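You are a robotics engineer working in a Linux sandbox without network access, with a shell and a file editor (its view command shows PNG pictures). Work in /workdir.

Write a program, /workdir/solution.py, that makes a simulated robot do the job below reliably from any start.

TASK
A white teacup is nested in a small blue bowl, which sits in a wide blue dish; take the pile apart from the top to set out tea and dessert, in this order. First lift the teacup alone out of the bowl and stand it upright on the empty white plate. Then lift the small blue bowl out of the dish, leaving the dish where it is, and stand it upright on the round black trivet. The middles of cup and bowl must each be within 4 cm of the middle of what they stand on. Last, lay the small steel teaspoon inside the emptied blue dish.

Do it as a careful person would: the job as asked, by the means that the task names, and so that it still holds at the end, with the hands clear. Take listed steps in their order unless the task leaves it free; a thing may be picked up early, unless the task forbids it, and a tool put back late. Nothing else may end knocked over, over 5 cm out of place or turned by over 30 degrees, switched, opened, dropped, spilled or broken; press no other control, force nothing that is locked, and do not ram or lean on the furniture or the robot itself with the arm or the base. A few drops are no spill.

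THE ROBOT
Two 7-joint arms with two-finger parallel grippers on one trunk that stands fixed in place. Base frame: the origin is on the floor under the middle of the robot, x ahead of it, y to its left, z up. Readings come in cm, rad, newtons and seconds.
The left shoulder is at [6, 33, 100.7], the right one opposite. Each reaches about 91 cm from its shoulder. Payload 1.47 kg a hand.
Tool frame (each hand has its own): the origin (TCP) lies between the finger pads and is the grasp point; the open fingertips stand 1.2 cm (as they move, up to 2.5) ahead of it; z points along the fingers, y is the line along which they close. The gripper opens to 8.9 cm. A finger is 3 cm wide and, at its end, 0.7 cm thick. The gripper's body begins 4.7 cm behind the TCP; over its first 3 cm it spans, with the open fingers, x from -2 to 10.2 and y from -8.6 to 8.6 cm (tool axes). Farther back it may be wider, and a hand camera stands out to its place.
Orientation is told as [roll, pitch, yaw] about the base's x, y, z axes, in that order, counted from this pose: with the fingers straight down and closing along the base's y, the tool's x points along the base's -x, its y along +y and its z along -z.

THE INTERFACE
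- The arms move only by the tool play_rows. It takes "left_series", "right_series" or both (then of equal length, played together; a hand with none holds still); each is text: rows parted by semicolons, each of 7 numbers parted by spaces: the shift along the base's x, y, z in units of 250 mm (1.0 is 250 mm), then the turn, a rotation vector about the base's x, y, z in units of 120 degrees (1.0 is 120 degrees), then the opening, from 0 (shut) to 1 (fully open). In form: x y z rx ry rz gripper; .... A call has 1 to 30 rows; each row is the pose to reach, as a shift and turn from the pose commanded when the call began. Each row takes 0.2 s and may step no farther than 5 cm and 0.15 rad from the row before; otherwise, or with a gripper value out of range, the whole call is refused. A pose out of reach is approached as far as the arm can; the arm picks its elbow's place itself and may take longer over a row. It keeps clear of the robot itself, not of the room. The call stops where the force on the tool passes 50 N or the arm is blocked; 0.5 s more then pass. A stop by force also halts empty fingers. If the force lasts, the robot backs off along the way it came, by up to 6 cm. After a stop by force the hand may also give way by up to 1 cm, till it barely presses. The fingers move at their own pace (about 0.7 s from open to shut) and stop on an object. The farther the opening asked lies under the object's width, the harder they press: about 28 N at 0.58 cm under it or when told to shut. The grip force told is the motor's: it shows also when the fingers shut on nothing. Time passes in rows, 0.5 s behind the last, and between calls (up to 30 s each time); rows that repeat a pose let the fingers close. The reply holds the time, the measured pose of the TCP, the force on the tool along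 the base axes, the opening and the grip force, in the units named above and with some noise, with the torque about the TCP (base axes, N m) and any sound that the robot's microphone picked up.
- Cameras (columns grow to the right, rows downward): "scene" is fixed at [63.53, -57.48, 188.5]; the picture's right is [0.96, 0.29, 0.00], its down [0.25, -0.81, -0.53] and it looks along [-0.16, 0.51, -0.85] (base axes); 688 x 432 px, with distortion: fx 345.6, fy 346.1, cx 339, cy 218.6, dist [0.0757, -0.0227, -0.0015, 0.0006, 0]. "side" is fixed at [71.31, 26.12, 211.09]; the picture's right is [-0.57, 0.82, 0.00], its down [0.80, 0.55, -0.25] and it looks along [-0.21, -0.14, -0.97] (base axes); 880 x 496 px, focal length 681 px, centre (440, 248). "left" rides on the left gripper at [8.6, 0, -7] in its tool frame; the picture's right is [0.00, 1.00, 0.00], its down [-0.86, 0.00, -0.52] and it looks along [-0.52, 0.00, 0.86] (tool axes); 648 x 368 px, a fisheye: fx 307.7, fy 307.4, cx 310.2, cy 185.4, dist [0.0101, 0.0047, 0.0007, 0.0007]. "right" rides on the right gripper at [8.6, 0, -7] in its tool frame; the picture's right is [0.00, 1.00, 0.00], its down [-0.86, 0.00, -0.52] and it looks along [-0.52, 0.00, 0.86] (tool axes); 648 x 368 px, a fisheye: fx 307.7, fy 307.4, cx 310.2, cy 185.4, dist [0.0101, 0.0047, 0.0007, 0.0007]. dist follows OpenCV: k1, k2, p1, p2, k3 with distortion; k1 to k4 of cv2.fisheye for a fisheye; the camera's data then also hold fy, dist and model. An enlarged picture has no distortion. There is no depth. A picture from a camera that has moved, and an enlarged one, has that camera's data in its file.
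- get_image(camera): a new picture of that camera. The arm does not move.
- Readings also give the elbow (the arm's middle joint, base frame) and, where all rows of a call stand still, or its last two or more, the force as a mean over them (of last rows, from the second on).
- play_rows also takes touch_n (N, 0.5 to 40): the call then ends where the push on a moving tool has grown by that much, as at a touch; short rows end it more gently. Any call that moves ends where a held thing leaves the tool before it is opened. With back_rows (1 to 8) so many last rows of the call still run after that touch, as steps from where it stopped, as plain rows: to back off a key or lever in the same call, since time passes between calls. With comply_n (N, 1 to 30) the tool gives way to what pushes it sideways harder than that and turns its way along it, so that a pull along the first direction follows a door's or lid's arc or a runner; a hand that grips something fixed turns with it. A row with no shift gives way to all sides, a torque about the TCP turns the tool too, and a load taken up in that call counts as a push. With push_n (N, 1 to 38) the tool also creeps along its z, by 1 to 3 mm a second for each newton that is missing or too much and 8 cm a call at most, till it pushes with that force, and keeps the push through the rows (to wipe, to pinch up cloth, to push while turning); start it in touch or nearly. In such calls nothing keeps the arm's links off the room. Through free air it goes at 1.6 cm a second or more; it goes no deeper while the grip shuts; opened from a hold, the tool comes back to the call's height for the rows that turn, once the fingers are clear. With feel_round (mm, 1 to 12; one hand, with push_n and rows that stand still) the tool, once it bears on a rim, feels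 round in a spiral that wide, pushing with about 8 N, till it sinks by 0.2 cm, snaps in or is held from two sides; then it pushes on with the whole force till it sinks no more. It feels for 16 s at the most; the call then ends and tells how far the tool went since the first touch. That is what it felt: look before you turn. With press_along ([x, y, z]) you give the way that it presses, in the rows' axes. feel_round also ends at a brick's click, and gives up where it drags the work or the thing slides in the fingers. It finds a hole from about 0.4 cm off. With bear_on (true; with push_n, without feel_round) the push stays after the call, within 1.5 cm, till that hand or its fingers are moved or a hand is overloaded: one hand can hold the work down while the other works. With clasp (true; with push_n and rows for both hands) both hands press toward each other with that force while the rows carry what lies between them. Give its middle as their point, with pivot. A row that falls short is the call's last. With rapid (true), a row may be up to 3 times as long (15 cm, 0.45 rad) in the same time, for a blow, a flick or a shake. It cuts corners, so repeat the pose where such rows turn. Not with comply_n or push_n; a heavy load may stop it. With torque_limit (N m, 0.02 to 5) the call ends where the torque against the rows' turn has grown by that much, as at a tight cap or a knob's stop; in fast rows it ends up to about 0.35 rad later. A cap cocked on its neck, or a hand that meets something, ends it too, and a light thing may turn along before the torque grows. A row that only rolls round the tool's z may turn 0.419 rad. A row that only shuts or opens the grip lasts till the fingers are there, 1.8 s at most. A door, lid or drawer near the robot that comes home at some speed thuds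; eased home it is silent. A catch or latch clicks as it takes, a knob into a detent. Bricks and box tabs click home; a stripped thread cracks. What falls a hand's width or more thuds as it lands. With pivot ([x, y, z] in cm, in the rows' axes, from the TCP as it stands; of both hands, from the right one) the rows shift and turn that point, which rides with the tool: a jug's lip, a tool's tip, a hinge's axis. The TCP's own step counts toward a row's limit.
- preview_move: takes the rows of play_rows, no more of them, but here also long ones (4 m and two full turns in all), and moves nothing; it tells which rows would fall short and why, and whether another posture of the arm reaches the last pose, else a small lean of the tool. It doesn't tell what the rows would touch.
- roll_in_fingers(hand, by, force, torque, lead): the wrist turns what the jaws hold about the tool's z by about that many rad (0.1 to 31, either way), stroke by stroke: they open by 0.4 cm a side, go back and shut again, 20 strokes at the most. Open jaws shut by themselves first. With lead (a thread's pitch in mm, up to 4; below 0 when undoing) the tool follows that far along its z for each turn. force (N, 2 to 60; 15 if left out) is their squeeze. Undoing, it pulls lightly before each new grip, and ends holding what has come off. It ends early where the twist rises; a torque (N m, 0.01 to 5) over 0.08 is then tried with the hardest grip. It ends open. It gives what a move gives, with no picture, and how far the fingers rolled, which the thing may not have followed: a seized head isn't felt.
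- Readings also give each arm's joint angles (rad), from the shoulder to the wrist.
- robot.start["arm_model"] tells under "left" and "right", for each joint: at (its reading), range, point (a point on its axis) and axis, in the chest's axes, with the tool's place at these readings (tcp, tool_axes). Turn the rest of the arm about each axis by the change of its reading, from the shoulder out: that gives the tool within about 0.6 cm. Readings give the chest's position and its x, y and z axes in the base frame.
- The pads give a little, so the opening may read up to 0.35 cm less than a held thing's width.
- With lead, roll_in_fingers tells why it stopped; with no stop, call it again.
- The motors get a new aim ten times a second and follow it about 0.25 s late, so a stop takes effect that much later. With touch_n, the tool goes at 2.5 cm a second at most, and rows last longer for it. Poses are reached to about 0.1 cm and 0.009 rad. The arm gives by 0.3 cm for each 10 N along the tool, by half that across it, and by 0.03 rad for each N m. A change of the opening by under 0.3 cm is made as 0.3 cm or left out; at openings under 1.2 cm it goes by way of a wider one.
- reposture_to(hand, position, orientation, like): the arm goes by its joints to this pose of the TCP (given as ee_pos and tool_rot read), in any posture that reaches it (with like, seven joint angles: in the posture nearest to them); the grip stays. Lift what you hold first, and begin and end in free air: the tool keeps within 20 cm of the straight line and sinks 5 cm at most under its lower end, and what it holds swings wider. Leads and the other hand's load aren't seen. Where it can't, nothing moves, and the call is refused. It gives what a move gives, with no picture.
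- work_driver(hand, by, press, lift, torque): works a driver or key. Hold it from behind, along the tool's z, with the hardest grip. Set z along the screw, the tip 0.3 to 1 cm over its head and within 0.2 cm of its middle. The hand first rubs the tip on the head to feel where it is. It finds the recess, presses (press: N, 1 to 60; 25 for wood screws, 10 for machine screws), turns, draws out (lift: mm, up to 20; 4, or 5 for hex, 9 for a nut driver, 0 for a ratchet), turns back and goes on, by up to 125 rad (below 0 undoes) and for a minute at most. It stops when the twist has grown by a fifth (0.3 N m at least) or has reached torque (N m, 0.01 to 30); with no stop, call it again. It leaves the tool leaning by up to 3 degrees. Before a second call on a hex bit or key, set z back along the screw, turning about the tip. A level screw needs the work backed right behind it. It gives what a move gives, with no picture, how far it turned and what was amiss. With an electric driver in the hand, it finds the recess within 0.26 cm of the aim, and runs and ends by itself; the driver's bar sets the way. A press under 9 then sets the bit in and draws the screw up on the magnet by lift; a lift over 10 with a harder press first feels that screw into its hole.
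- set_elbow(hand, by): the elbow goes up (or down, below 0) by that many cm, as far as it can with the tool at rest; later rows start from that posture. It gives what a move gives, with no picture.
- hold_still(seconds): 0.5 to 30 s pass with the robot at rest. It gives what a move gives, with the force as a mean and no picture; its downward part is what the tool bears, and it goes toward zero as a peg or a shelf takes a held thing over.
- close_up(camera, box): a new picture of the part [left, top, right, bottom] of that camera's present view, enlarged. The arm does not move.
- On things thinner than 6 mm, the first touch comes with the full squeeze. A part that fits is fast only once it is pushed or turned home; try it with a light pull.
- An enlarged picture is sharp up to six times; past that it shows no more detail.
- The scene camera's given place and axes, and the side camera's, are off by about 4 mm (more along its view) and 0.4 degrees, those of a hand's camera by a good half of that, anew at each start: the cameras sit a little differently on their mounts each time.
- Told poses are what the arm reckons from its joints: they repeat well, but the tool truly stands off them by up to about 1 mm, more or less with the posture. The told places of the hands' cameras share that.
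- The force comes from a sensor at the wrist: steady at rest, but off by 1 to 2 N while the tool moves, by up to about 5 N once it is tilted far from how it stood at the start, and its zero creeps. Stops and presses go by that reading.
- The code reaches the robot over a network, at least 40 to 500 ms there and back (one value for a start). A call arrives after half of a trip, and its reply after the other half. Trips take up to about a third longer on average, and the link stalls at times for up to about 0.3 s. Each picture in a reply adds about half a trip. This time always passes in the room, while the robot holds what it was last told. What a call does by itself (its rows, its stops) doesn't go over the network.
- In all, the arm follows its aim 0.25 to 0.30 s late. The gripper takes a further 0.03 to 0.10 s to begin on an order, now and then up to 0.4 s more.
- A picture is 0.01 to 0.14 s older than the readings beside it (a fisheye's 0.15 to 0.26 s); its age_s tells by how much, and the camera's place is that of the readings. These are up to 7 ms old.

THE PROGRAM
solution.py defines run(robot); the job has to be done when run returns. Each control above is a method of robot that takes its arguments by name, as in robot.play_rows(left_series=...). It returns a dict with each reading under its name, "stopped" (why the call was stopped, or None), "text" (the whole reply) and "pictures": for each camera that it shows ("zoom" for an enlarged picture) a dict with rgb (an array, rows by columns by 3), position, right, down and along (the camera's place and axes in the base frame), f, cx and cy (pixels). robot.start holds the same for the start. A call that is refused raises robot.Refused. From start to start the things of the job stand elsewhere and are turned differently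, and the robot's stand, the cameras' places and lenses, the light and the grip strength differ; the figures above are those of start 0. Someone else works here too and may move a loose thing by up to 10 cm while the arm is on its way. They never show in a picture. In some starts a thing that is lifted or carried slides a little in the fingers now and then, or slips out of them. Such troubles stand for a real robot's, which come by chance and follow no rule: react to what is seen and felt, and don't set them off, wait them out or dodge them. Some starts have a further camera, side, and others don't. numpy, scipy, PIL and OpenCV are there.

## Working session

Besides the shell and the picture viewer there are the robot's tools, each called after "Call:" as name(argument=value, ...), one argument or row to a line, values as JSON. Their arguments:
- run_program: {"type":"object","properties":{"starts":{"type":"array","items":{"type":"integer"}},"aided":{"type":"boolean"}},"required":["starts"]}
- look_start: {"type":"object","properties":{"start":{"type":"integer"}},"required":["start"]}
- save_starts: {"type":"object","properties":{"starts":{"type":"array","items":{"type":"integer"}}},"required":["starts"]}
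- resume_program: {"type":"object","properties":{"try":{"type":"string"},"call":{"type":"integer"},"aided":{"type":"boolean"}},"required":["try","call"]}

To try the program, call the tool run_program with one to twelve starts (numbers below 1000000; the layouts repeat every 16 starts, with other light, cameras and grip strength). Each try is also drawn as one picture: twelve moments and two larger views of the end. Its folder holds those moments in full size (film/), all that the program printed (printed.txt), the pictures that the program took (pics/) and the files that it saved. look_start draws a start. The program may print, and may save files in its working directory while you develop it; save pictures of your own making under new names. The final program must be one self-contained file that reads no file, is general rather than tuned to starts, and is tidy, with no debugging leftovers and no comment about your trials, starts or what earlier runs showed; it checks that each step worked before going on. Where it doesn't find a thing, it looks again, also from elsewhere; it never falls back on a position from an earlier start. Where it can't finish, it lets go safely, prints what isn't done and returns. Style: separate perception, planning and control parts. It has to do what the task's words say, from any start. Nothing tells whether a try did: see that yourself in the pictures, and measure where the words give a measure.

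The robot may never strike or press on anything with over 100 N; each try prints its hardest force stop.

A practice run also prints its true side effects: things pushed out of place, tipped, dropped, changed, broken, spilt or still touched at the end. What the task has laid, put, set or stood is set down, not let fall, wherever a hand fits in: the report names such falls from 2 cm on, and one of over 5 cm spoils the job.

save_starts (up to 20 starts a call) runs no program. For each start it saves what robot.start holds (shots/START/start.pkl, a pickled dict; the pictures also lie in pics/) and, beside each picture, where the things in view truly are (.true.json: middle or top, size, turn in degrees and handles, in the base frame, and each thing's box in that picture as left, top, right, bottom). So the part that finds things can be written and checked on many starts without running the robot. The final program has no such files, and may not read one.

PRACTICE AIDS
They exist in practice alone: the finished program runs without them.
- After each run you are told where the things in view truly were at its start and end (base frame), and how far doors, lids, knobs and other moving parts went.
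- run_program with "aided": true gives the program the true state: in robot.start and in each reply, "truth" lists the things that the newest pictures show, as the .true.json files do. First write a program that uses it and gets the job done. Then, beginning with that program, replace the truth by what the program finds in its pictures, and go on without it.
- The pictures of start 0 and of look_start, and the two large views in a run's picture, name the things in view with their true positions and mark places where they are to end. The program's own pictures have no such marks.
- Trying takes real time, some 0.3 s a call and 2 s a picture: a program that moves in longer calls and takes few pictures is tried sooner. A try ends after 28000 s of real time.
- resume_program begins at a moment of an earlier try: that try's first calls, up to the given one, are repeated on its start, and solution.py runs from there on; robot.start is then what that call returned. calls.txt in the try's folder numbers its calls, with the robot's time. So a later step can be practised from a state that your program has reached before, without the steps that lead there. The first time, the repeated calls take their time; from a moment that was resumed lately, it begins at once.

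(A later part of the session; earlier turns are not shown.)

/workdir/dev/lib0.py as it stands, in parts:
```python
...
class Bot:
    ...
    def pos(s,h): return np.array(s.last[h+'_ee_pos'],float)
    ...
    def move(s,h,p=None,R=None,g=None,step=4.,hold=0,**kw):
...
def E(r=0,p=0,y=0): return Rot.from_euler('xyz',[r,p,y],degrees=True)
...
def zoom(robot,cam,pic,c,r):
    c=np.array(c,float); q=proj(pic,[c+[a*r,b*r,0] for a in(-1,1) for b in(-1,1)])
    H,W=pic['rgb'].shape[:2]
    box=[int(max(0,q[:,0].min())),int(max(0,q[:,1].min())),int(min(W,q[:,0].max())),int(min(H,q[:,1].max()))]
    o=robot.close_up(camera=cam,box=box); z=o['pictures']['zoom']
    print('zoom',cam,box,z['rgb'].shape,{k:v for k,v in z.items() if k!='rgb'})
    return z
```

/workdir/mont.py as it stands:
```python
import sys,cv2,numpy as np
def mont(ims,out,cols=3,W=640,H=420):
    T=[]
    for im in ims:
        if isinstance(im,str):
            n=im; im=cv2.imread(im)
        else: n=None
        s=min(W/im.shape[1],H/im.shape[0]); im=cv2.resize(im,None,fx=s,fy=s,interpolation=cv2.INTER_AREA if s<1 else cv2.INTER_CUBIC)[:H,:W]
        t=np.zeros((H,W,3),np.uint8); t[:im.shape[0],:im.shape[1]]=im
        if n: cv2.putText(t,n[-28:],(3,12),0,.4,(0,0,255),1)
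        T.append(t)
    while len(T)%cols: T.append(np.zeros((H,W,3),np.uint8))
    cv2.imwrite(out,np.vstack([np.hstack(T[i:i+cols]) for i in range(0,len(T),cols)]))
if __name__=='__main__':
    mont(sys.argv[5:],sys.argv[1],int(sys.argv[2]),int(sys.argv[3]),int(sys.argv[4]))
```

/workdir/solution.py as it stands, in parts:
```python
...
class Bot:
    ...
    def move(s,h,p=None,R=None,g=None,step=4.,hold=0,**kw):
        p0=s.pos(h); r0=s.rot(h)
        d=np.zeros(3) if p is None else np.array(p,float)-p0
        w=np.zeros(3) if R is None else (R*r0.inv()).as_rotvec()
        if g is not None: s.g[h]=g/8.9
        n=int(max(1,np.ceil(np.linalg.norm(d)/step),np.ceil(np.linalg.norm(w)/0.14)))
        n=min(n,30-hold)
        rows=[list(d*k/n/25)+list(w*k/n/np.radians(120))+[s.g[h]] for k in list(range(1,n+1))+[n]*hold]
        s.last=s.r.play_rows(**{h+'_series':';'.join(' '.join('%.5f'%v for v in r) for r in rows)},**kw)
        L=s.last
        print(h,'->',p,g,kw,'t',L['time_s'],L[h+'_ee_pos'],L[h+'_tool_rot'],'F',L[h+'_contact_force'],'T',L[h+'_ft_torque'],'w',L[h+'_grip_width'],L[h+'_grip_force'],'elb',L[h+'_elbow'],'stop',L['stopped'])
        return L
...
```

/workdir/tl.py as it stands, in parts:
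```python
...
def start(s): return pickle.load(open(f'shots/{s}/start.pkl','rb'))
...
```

View /workdir/pics/a.png

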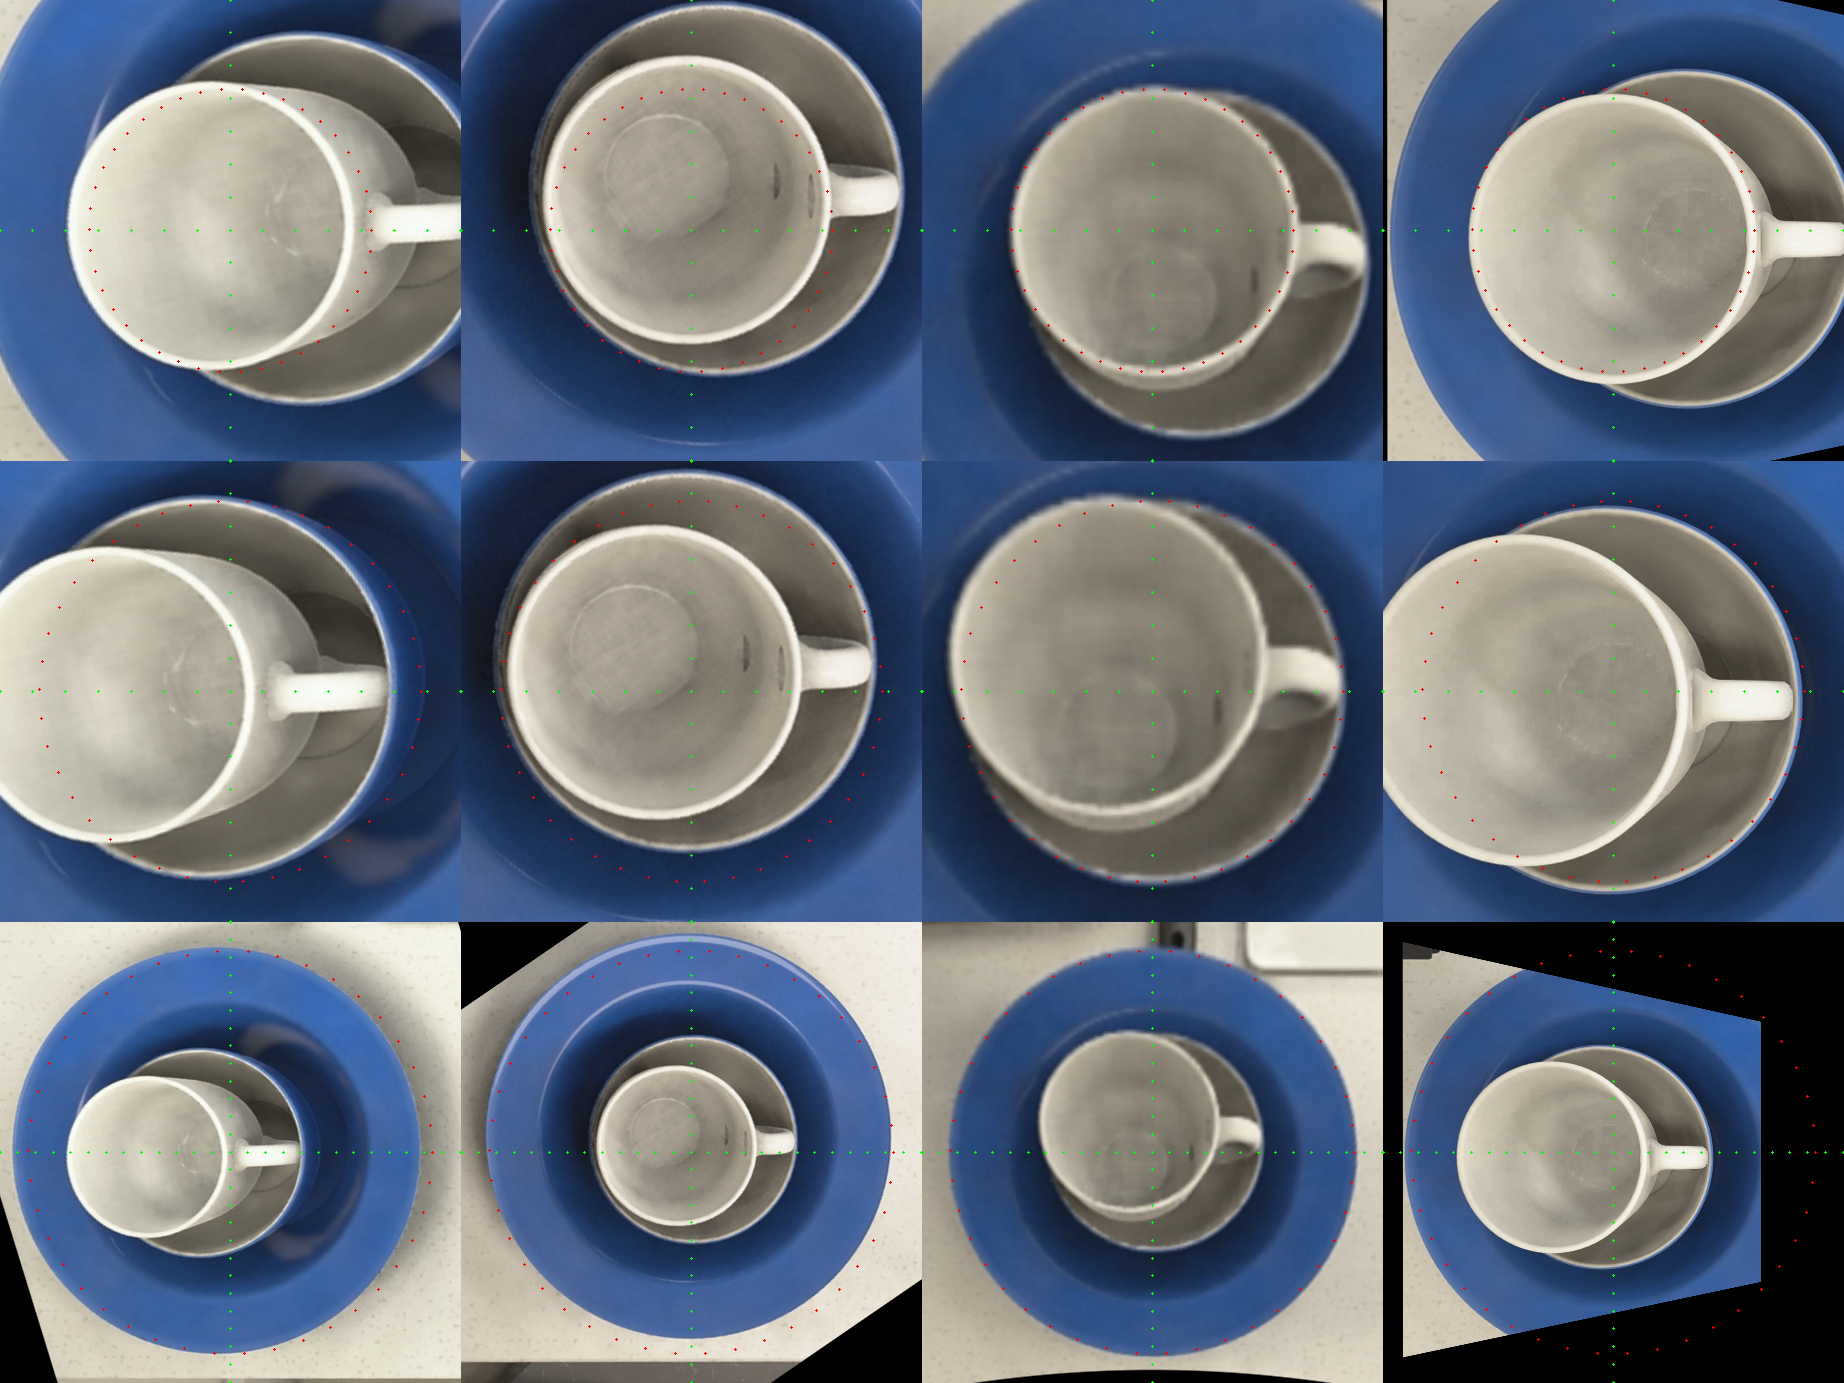

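```bash
cd /workdir; cat dev/lib0.py > solution.py; cat >> solution.py <<'E'
NAMES=['teacup','rice bowl','serving dish','side plate','trivet','teaspoon']
def run(robot):
    b=Bot(robot); T={}
    def upd(o,show=()):
        for t in o['truth']:
            if t['name'] in NAMES:
                old=T.get(t['name'])
                if old is None or np.abs(np.array(old['centre'])-t['centre']).max()>0.05 or old['tilt']!=t['tilt']: print('     TRUE',t['name'],t['centre'],'yaw',t['yaw'],'tilt',t['tilt'],t['foot_top_z'])
                T[t['name']]=t
        return o
    def mv(*a,**k): return upd(b.move(*a,**k))
    def im(c): return upd(robot.get_image(camera=c))['pictures'][c]
    C=lambda n:np.array(T[n]['centre'])
    upd(robot.start); S=robot.start['pictures']['scene']
    cup=C('teacup')+[0,1.3,0]
    R=E(0,-3,0)*E(0,0,90)
    g=np.array([cup[0]-4.15,cup[1],98.8])
    mv('left',g+[0,0,6],R,3.0)
    mv('left',g,R,step=1,touch_n=4)
    im('left')
    mv('left',g=0,hold=2)
    im('left')
    mv('left',g+[0,0,5.5],step=1,hold=2)
    im('left'); zoom(robot,'scene',S,C('teacup'),8)
    pl=C('side plate'); q=np.array([pl[0]-4.15,pl[1],g[2]+5.5])
    mv('left',q,step=2.5,hold=2)
    im('left')
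    mv('left',q-[0,0,5],step=1.5,hold=2)
    mv('left',q-[0,0,8.5],step=.3,touch_n=2)
    im('left')
    mv('left',g=2.5,hold=1)
    mv('left',q+[0,0,5],step=2)
    im('left')
    mv('left',[35,35,115])
    zoom(robot,'scene',S,C('teacup'),8)
    bo=C('rice bowl'); al=15
    R=E(0,-al,0)*E(0,0,-90); zt=R.apply([0,0,-1])
    g=np.array([bo[0]-5.65,bo[1],95.9])-zt*0.3
    mv('right',g-zt*10,R,3.0)
    im('right')
    mv('right',g-zt*4,R,3.0)
    mv('right',g,R,step=1,touch_n=4)
    im('right')
    mv('right',g=0,hold=2)
    im('right')
    mv('right',g+[0,0,5.5],step=1,hold=2)
    im('right'); zoom(robot,'scene',S,C('rice bowl'),9)
    q=C('trivet')+g-bo; q[2]=g[2]+5.5
    mv('right',q,step=2.5,hold=2)
    im('right')
    mv('right',q-[0,0,2.5],step=1.5,hold=2)
    mv('right',q-[0,0,6],step=.3,touch_n=2)
    im('right')
    mv('right',g=2.5,hold=1)
    mv('right',b.pos('right')-zt*6,step=2)
    sp=np.array(T['teaspoon']['centre']); yaw=T['teaspoon']['yaw']
    yaw=(yaw+20)%180-200
    R=E(0,0,yaw)
    mv('right',[sp[0],sp[1],104],R,2.6)
    im('right'); zoom(robot,'scene',S,C('rice bowl'),9)
    mv('right',[sp[0],sp[1],95],R,2.6)
    im('right')
    mv('right',[sp[0],sp[1],92],R,step=.3,touch_n=2)
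    mv('right',b.pos('right')+[0,0,.3]); g=b.pos('right')
    mv('right',g=0,hold=2)
    im('right')
    mv('right',g+[0,0,9.5],step=1.5,hold=2)
    im('right')
    d=C('serving dish')
    mv('right',[d[0],d[1],g[2]+9.5],step=3)
    im('right')
    mv('right',[d[0],d[1],g[2]+3],step=2)
    mv('right',[d[0],d[1],g[2]],step=.3,touch_n=1.5)
    im('right')
    mv('right',g=2.5,hold=1)
    mv('right',[d[0],d[1],108],step=2)
    im('right'); im('scene')
E
```

```text
(no output)
```

Call:
run_program(
  starts=[6],
  aided=true,
)

```text
start 6: the program ran to its end; ended at 65 s after 55 calls; force stops 0; side effects: none; picture: runs/003_start6/film.png
truly, at the start (base frame, cm): teacup middle [54.0, 4.9, 95.1], turned -90.0 degrees; side plate middle [51.7, 33.8, 91.0], turned -108.0 degrees; rice bowl middle [54.0, 4.9, 93.3], turned -90.0 degrees; trivet middle [49.3, -20.6, 90.9], turned -178.0 degrees; teaspoon middle [52.1, -39.3, 90.7], turned 128.0 degrees; serving dish middle [54.0, 5.0, 92.2], turned -90.0 degrees
truly, at the end (base frame, cm): teacup middle [51.1, 32.5, 93.7], turned -94.0 degrees; side plate middle [51.7, 33.8, 91.0], turned -108.0 degrees; rice bowl middle [49.5, -20.5, 94.5], turned -88.0 degrees; trivet middle [49.3, -20.6, 90.9], turned -178.0 degrees; teaspoon middle [54.1, 4.8, 93.0], turned 129.0 degrees; serving dish middle [54.0, 5.0, 92.2], turned -90.0 degrees; whole chayote middle [79.0, 22.1, 95.2], turned -150.0 degrees; turner middle [84.0, 3.5, 91.0], turned 0.0 degrees; left burner knob middle [72.7, -18.0, 91.7], turned to 0.0 degrees (shut 0.0, open 170.0); wooden board middle [83.0, 26.5, 91.1], turned -88.0 degrees; garlic bulb middle [90.0, 15.0, 94.8], turned -90.0 degrees; middle burner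 knob middle [72.7, -30.0, 91.7], turned to 0.0 degrees (shut 0.0, open 170.0); whole chayote middle [85.0, 34.0, 95.5], turned -65.0 degrees
truly, parts that move: left burner knob turns from 0 (shut) to 170 (open) degrees: 0 at the start, 0 to 0 on the way, 0 at the end; middle burner knob turns from 0 (shut) to 170 (open) degrees: 0 at the start, 0 to 0 on the way, 0 at the end; kitchen scale tare button slides from 0 (shut) to 2 (open) mm: -0 at the start, -0 to -0 on the way, -0 at the end; right burner knob turns from 0 (shut) to 170 (open) degrees: 0 at the start, 0 to 0 on the way, 0 at the end; left pan cupboard door turns from 0 (shut) to 108 (open) degrees: 0 at the start, 0 to 0 on the way, 0 at the end
0.0] stop None
right -> [np.float64(52.1), np.float64(-39.3), 92] None {'touch_n': 2} t 49.3 [52.13, -39.19, 92.58] [0.002, -0.005, -0.909] F [0.0, -0.1, 0.3] T [0.0, 0.02, 0.01] w 2.52 0.0 elb [12.21, -32.41, 129.79] stop stopped in row 10 (right hand): the force on the tool changed by as much as was asked; the commanded pose now lies on the row's line, as far along as the tool got
right -> [ 52.13 -39.19  92.88] None {} t 50.2 [52.12, -39.18, 92.88] [0.004, -0.005, -0.909] F [-0.2, -0.2, -0.3] T [0.03, -0.03, 0.0] w 2.52 0.1 elb [12.0, -32.6, 129.81] stop None
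right -> None 0 {} t 51.8 [52.13, -39.18, 92.87] [0.004, -0.005, -0.909] F [-0.1, -0.2, -0.2] T [0.04, -0.02, 0.0] w 0.67 26.5 elb [12.0, -32.6, 129.81] stop None
     TRUE teaspoon [52.2, -39.2, 90.7] yaw 129.0 tilt 3 [89.9, 91.5]
right -> [ 52.12 -39.18 102.38] None {} t 54.3 [52.12, -39.2, 102.4] [0.004, -0.005, -0.909] F [-0.2, -0.1, -0.3] T [0.0, -0.03, 0.0] w 0.67 26.4 elb [9.5, -35.78, 130.09] stop None
     TRUE teaspoon [52.2, -39.3, 100.2] yaw 129.0 tilt 3 [99.4, 101.0]
right -> [np.float64(54.0), np.float64(5.0), np.float64(102.38)] None {} t 58.1 [53.99, 5.03, 102.41] [0.005, -0.005, -0.909] F [0.1, 0.0, -0.1] T [0.0, 0.0, 0.01] w 0.67 26.4 elb [17.62, -17.11, 123.09] stop None
     TRUE teaspoon [54.0, 4.9, 100.2] yaw 129.0 tilt 3 [99.4, 101.0]
right -> [np.float64(54.0), np.float64(5.0), np.float64(95.88)] None {} t 59.7 [54.06, 4.95, 95.88] [0.003, -0.005, -0.909] F [-0.1, -0.2, 0.0] T [0.01, -0.02, 0.0] w 0.67 26.2 elb [17.0, -16.4, 122.79] stop None
     TRUE teaspoon [54.1, 4.8, 93.7] yaw 129.0 tilt 3 [92.9, 94.5]
right -> [np.float64(54.0), np.float64(5.0), np.float64(92.88)] None {'touch_n': 1.5} t 60.9 [54.02, 5.05, 95.52] [0.003, -0.005, -0.909] F [-0.2, 0.0, -0.5] T [-0.01, -0.02, 0.0] w 0.67 26.2 elb [17.12, -16.41, 122.81] stop stopped in row 3 (right hand): the force on the tool changed by as much as was asked; the commanded pose now lies on the row's line, as far along as the tool got
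     TRUE teaspoon [54.0, 5.0, 93.3] yaw 129.0 tilt 4 [92.1, 94.4]
right -> None 2.5 {} t 62.3 [54.03, 5.03, 95.49] [0.003, -0.005, -0.909] F [-0.3, -0.1, -0.4] T [0.01, -0.04, 0.0] w 2.48 0.1 elb [17.12, -16.41, 122.81] stop None
     TRUE teaspoon [54.1, 4.8, 93.0] yaw 129.0 tilt 5 [91.6, 94.4]
right -> [np.float64(54.0), np.float64(5.0), 108] None {} t 64.3 [53.91, 4.91, 108.04] [0.003, -0.005, -0.909] F [0.0, -0.1, -0.3] T [0.02, 0.0, 0.0] w 2.48 0.1 elb [19.29, -17.5, 122.39] stop None
```

```bash
cd /workdir; sed -e 's/np.float64//g; s/ elb \[[^]]*\]//; s/-> .* t \([0-9]\)/t \1/' runs/003_start6/printed.txt | cut -c1-170 | head -48; cd runs/003_start6/pics; python3 /workdir/mont.py /workdir/pics/a.png 4 480 280 $(ls *.png | grep -v ^000)
```

```text
     TRUE teacup [54.0, 4.9, 95.1] yaw -90.0 tilt 1 [91.9, 98.3]
     TRUE side plate [51.7, 33.8, 91.0] yaw -108.0 tilt 0 [90.0, 92.0]
     TRUE rice bowl [54.0, 4.9, 93.3] yaw -90.0 tilt 0 [90.6, 95.9]
     TRUE trivet [49.3, -20.6, 90.9] yaw -178.0 tilt 0 [90.0, 91.8]
     TRUE teaspoon [52.1, -39.3, 90.7] yaw 128.0 tilt 0 [90.0, 91.4]
     TRUE serving dish [54.0, 5.0, 92.2] yaw -90.0 tilt 0 [90.0, 94.5]
left t 3.0 [49.9, 6.22, 104.83] [-0.052, -0.002, 1.576] F [0.0, -0.1, 0.3] T [0.02, -0.01, 0.01] w 3.0 0.0 stop None
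left t 6.1 [49.8, 6.21, 98.74] [-0.053, -0.002, 1.571] F [0.2, -0.1, 0.0] T [0.01, 0.03, 0.0] w 3.0 0.0 stop None
left t 7.6 [49.91, 6.19, 99.04] [-0.061, 0.001, 1.564] F [1.0, -0.1, 4.2] T [-0.07, -0.19, 0.04] w 0.61 26.6 stop None
     TRUE teacup [53.7, 4.9, 95.1] yaw -90.0 tilt 4 [91.5, 98.7]
     TRUE rice bowl [53.8, 5.0, 93.3] yaw -88.0 tilt 0 [90.6, 95.9]
left t 10.0 [49.74, 6.24, 104.07] [-0.051, -0.002, 1.562] F [0.2, 0.0, -1.6] T [0.01, 0.09, 0.01] w 0.61 26.3 stop None
     TRUE teacup [53.5, 5.0, 100.0] yaw -90.0 tilt 6 [96.4, 103.7]
zoom scene [273, 231, 399, 323] (433, 688, 3) {'position': array([115.09,  28.06, 168.4 ]), 'right': array([-0.3502,  0.9367,  0.    ]), 'down': array([ 0.6101,  0.2281, 
left t 13.7 [47.53, 33.76, 104.2] [-0.051, 0.002, 1.569] F [0.1, -0.1, -1.6] T [0.01, 0.07, 0.0] w 0.61 26.6 stop None
     TRUE teacup [51.2, 32.5, 100.1] yaw -90.0 tilt 6 [96.4, 103.8]
left t 15.6 [47.53, 33.84, 99.39] [-0.051, 0.002, 1.569] F [0.1, 0.1, -1.3] T [0.0, 0.07, 0.0] w 0.61 26.7 stop None
     TRUE teacup [51.2, 32.5, 95.3] yaw -90.0 tilt 6 [91.6, 99.0]
left t 17.5 [47.57, 33.81, 98.03] [-0.051, 0.002, 1.569] F [-0.2, 0.1, -0.8] T [0.01, 0.03, 0.01] w 0.61 26.6 stop stopped in row 6 (left hand): the force on the tool cha
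     TRUE teacup [51.3, 32.5, 94.0] yaw -90.0 tilt 5 [90.3, 97.6]
left t 19.1 [47.58, 33.81, 98.03] [-0.051, 0.002, 1.569] F [0.1, -0.1, 0.1] T [0.01, 0.01, 0.0] w 2.48 0.1 stop None
     TRUE teacup [51.1, 32.5, 93.7] yaw -94.0 tilt 0 [90.6, 96.8]
left t 20.9 [47.52, 33.76, 109.33] [-0.052, 0.002, 1.569] F [0.1, -0.1, 0.0] T [0.01, 0.02, 0.0] w 2.48 0.1 stop None
left t 22.5 [34.97, 35.0, 114.97] [-0.054, 0.0, 1.569] F [0.1, -0.1, 0.1] T [0.01, 0.03, 0.0] w 2.48 0.0 stop None
zoom scene [444, 286, 560, 391] (433, 688, 3) {'position': array([115.09,  28.06, 168.4 ]), 'right': array([-0.3502,  0.9367,  0.    ]), 'down': array([ 0.6101,  0.2281, 
right t 25.7 [45.48, 5.02, 105.82] [0.26, -0.002, -1.571] F [-0.1, -0.3, -0.3] T [0.02, 0.0, 0.01] w 3.0 0.0 stop None
right t 26.9 [47.06, 4.97, 100.14] [0.262, 0.002, -1.571] F [0.0, -0.1, 0.2] T [0.01, 0.0, 0.0] w 3.0 0.0 stop None
right t 29.3 [47.97, 5.02, 96.66] [0.26, 0.002, -1.569] F [0.1, -0.3, 0.5] T [0.02, 0.03, 0.01] w 3.0 0.1 stop stopped in row 5 (right hand): the force on the tool change
right t 31.1 [47.87, 5.01, 96.64] [0.258, 0.0, -1.571] F [0.0, -0.3, 0.0] T [0.01, 0.1, 0.01] w 0.97 27.1 stop None
     TRUE rice bowl [53.7, 5.0, 93.3] yaw -88.0 tilt 0 [90.6, 96.0]
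right t 33.5 [48.1, 4.97, 101.73] [0.258, 0.002, -1.571] F [0.2, 0.1, -1.7] T [-0.01, 0.11, 0.0] w 0.97 26.9 stop None
     TRUE rice bowl [53.9, 5.0, 98.4] yaw -88.0 tilt 0 [95.7, 101.1]
zoom scene [264, 235, 405, 338] (433, 688, 3) {'position': array([115.09,  28.06, 168.4 ]), 'right': array([-0.3502,  0.9367,  0.    ]), 'down': array([ 0.6101,  0.2281, 
right t 36.9 [43.55, -20.6, 101.69] [0.258, 0.0, -1.571] F [0.2, -0.1, -1.7] T [0.02, 0.11, 0.01] w 0.97 27.0 stop None
     TRUE rice bowl [49.4, -20.5, 98.3] yaw -88.0 tilt 0 [95.6, 101.0]
right t 38.5 [43.57, -20.57, 99.12] [0.262, 0.002, -1.57] F [0.2, 0.0, -1.7] T [0.01, 0.13, 0.01] w 0.97 26.7 stop None
     TRUE rice bowl [49.4, -20.5, 95.8] yaw -88.0 tilt 0 [93.1, 98.5]
right t 40.5 [43.63, -20.57, 97.82] [0.263, 0.002, -1.57] F [-0.1, -0.4, 0.1] T [0.01, 0.07, 0.01] w 0.97 27.0 stop stopped in row 7 (right hand): the force on the tool c
     TRUE rice bowl [49.5, -20.5, 94.5] yaw -88.0 tilt 1 [91.8, 97.2]
right t 41.8 [43.63, -20.57, 97.81] [0.263, 0.002, -1.57] F [0.2, -0.1, -0.3] T [0.01, 0.02, 0.01] w 2.52 0.0 stop None
     TRUE rice bowl [49.5, -20.5, 94.5] yaw -88.0 tilt 0 [91.8, 97.1]
right t 43.2 [42.02, -20.56, 103.63] [0.265, 0.004, -1.569] F [0.1, -0.1, 0.0] T [0.02, 0.02, 0.01] w 2.52 0.1 stop None
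right t 45.1 [52.12, -39.38, 104.03] [-0.002, -0.005, -0.909] F [-0.2, -0.3, -0.5] T [0.04, -0.04, 0.0] w 2.52 0.0 stop None
zoom scene [149, 205, 282, 291] (433, 688, 3) {'position': array([115.09,  28.06, 168.4 ]), 'right': array([-0.3502,  0.9367,  0.    ]), 'down': array([ 0.6101,  0.2281, 
right t 46.6 [52.04, -39.33, 94.94] [-0.003, 0.005, -0.909] F [-0.5, -0.2, -0.3] T [0.02, -0.06, 0.01] w 2.52 0.1 stop None
right t 49.3 [52.13, -39.19, 92.58] [0.002, -0.005, -0.909] F [0.0, -0.1, 0.3] T [0.0, 0.02, 0.01] w 2.52 0.0 stop stopped in row 10 (right hand): the force on the tool c
right t 50.2 [52.12, -39.18, 92.88] [0.004, -0.005, -0.909] F [-0.2, -0.2, -0.3] T [0.03, -0.03, 0.0] w 2.52 0.1 stop None
right t 51.8 [52.13, -39.18, 92.87] [0.004, -0.005, -0.909] F [-0.1, -0.2, -0.2] T [0.04, -0.02, 0.0] w 0.67 26.5 stop None
```

View /workdir/pics/a.png

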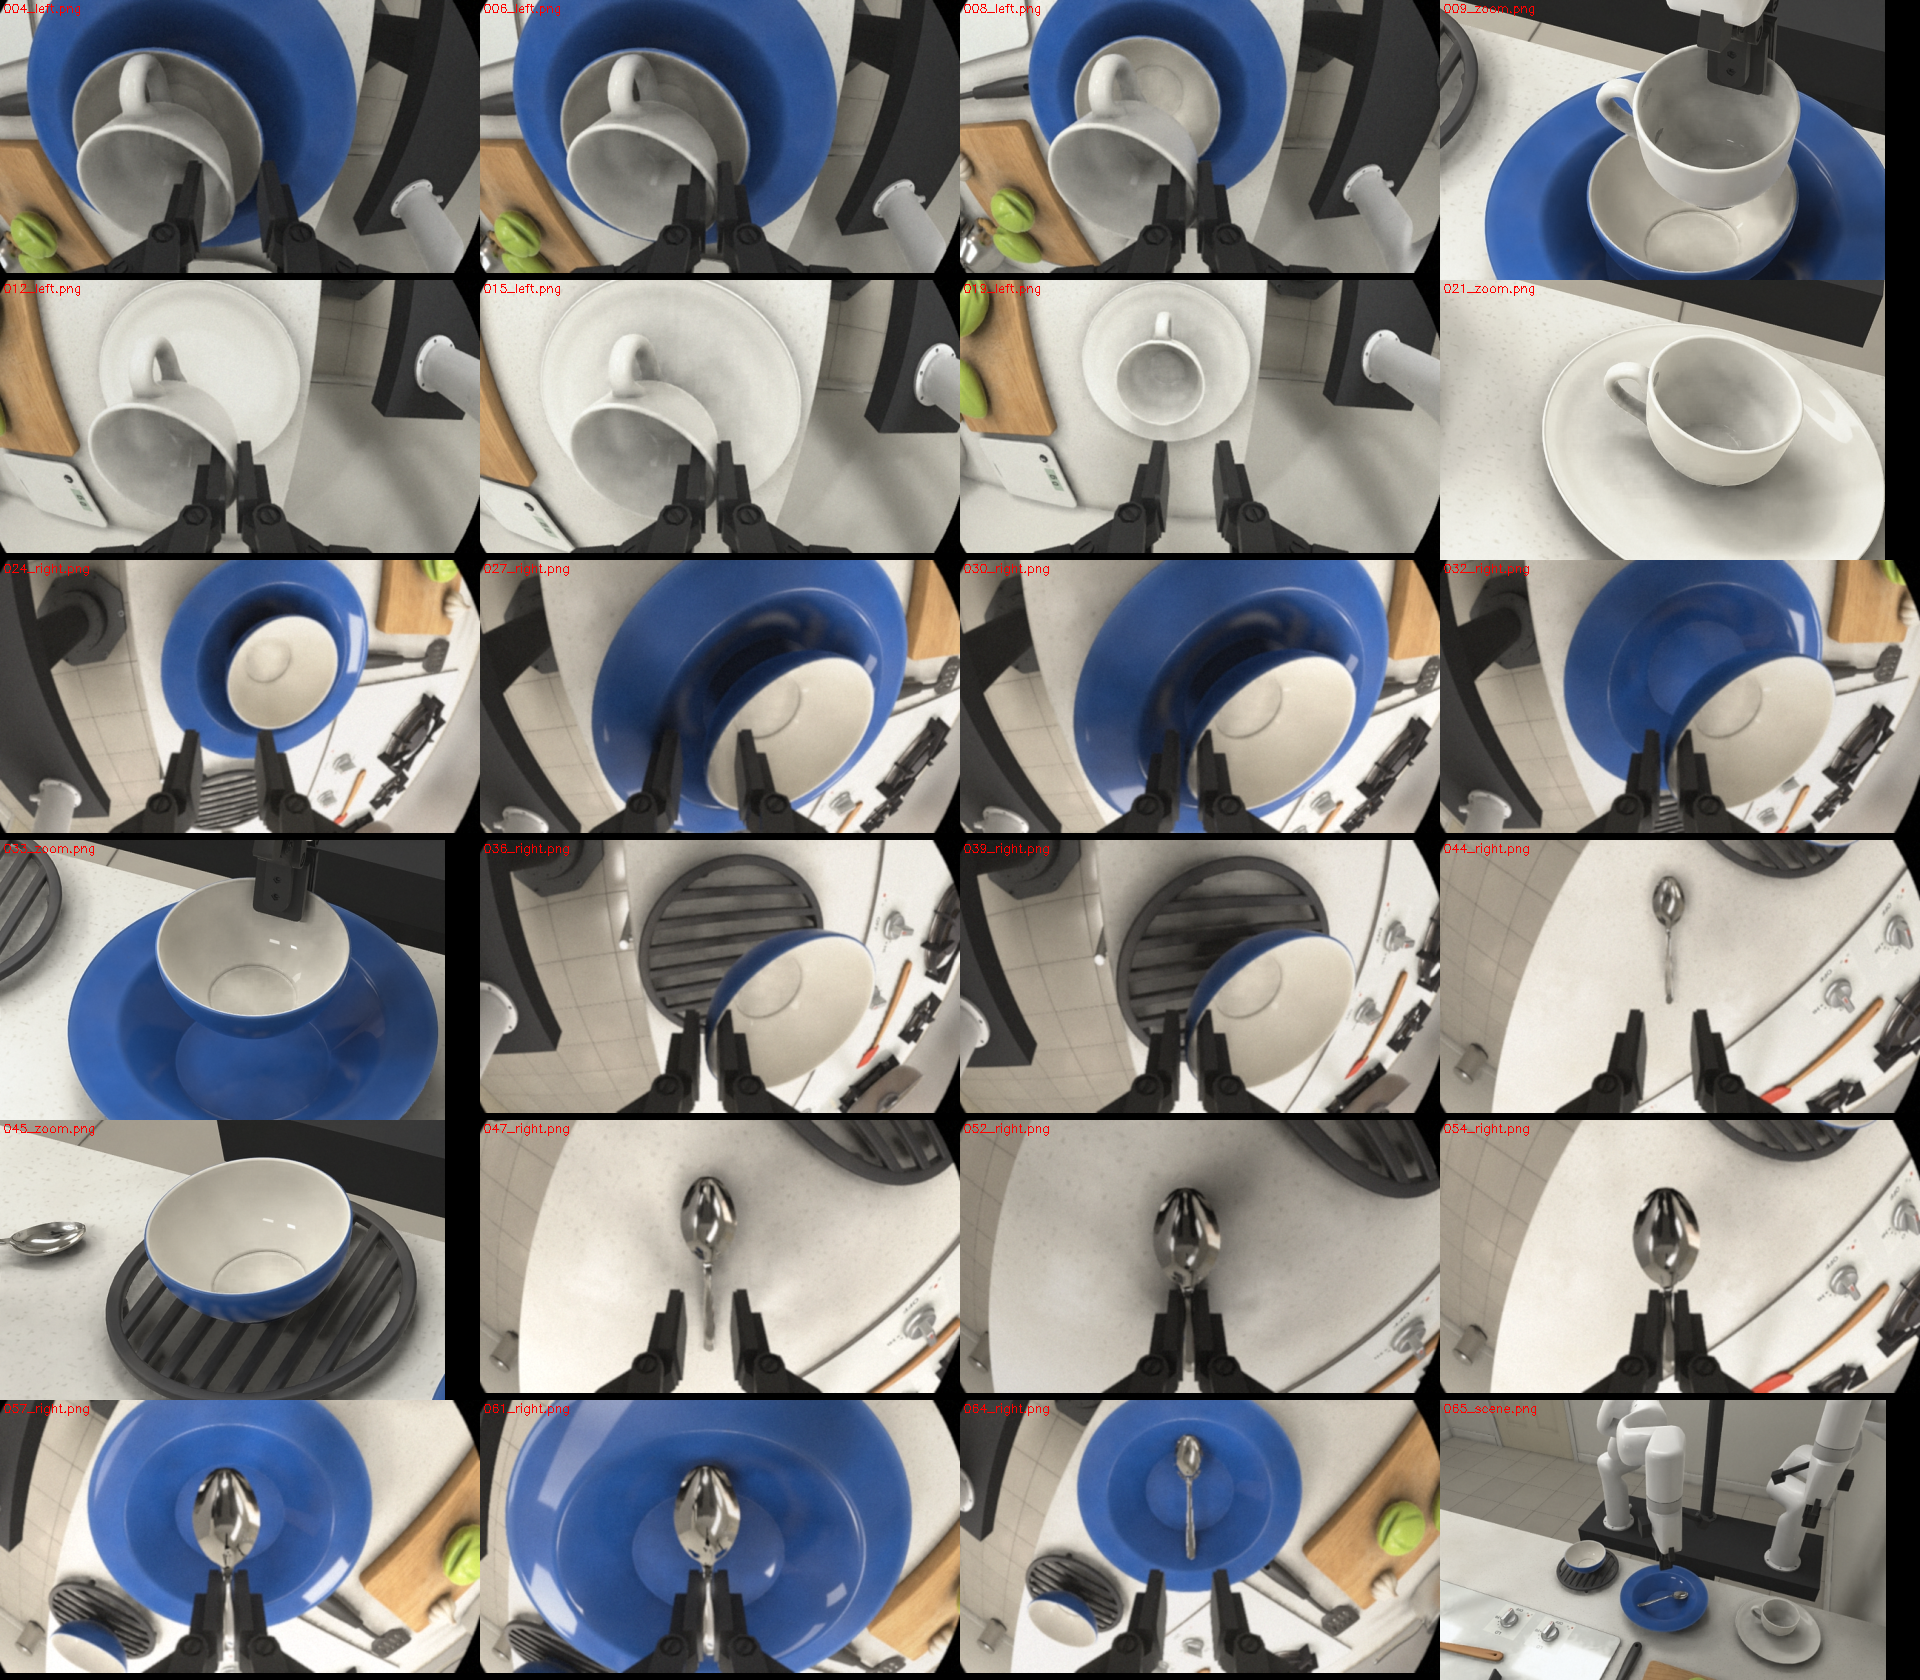

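```bash
cd /workdir; python3 - <<'E'
s=open('solution.py').read()
s=s.replace("def im(c): return upd(robot.get_image(camera=c))['pictures'][c]","def im(c): return None\n    zoom=lambda *a:None")
s=s.replace("E(0,-3,0)","E(0,-9,0)").replace("cup[0]-4.15,cup[1],98.8","cup[0]-4.2,cup[1],98.9")
s=s.replace("bo[1],95.9])-zt*0.3","bo[1],95.9])-zt*0.5").replace("R,3.0)","R,2.6)")
s=s.replace("""print(h,'->',p,g,kw,'t',L['time_s'],L[h+'_ee_pos'],L[h+'_tool_rot'],'F',L[h+'_contact_force'],'T',L[h+'_ft_torque'],'w',L[h+'_grip_width'],L[h+'_grip_force'],'elb',L[h+'_elbow'],'stop',L['stopped'])""",
"""LOG(h,'t',L['time_s'],L[h+'_ee_pos'],'F',L[h+'_contact_force'],'w',L[h+'_grip_width'],L[h+'_grip_force'],'elb',L[h+'_elbow'],'stop',L['stopped'],[l for l in L['text'].split('\\n') if not l.startswith(('left','right','chest','time_s','stopped'))])""")
s=s.replace("print('     TRUE'","LOG('     TRUE'")
s+="\ndef LOG(*a):\n    with open('log.txt','a') as f: print(*a,file=f)\n"
open('solution.py','w').write(s); open('dev/aided1.py','w').write(s)
E
```

```text
(no output)
```

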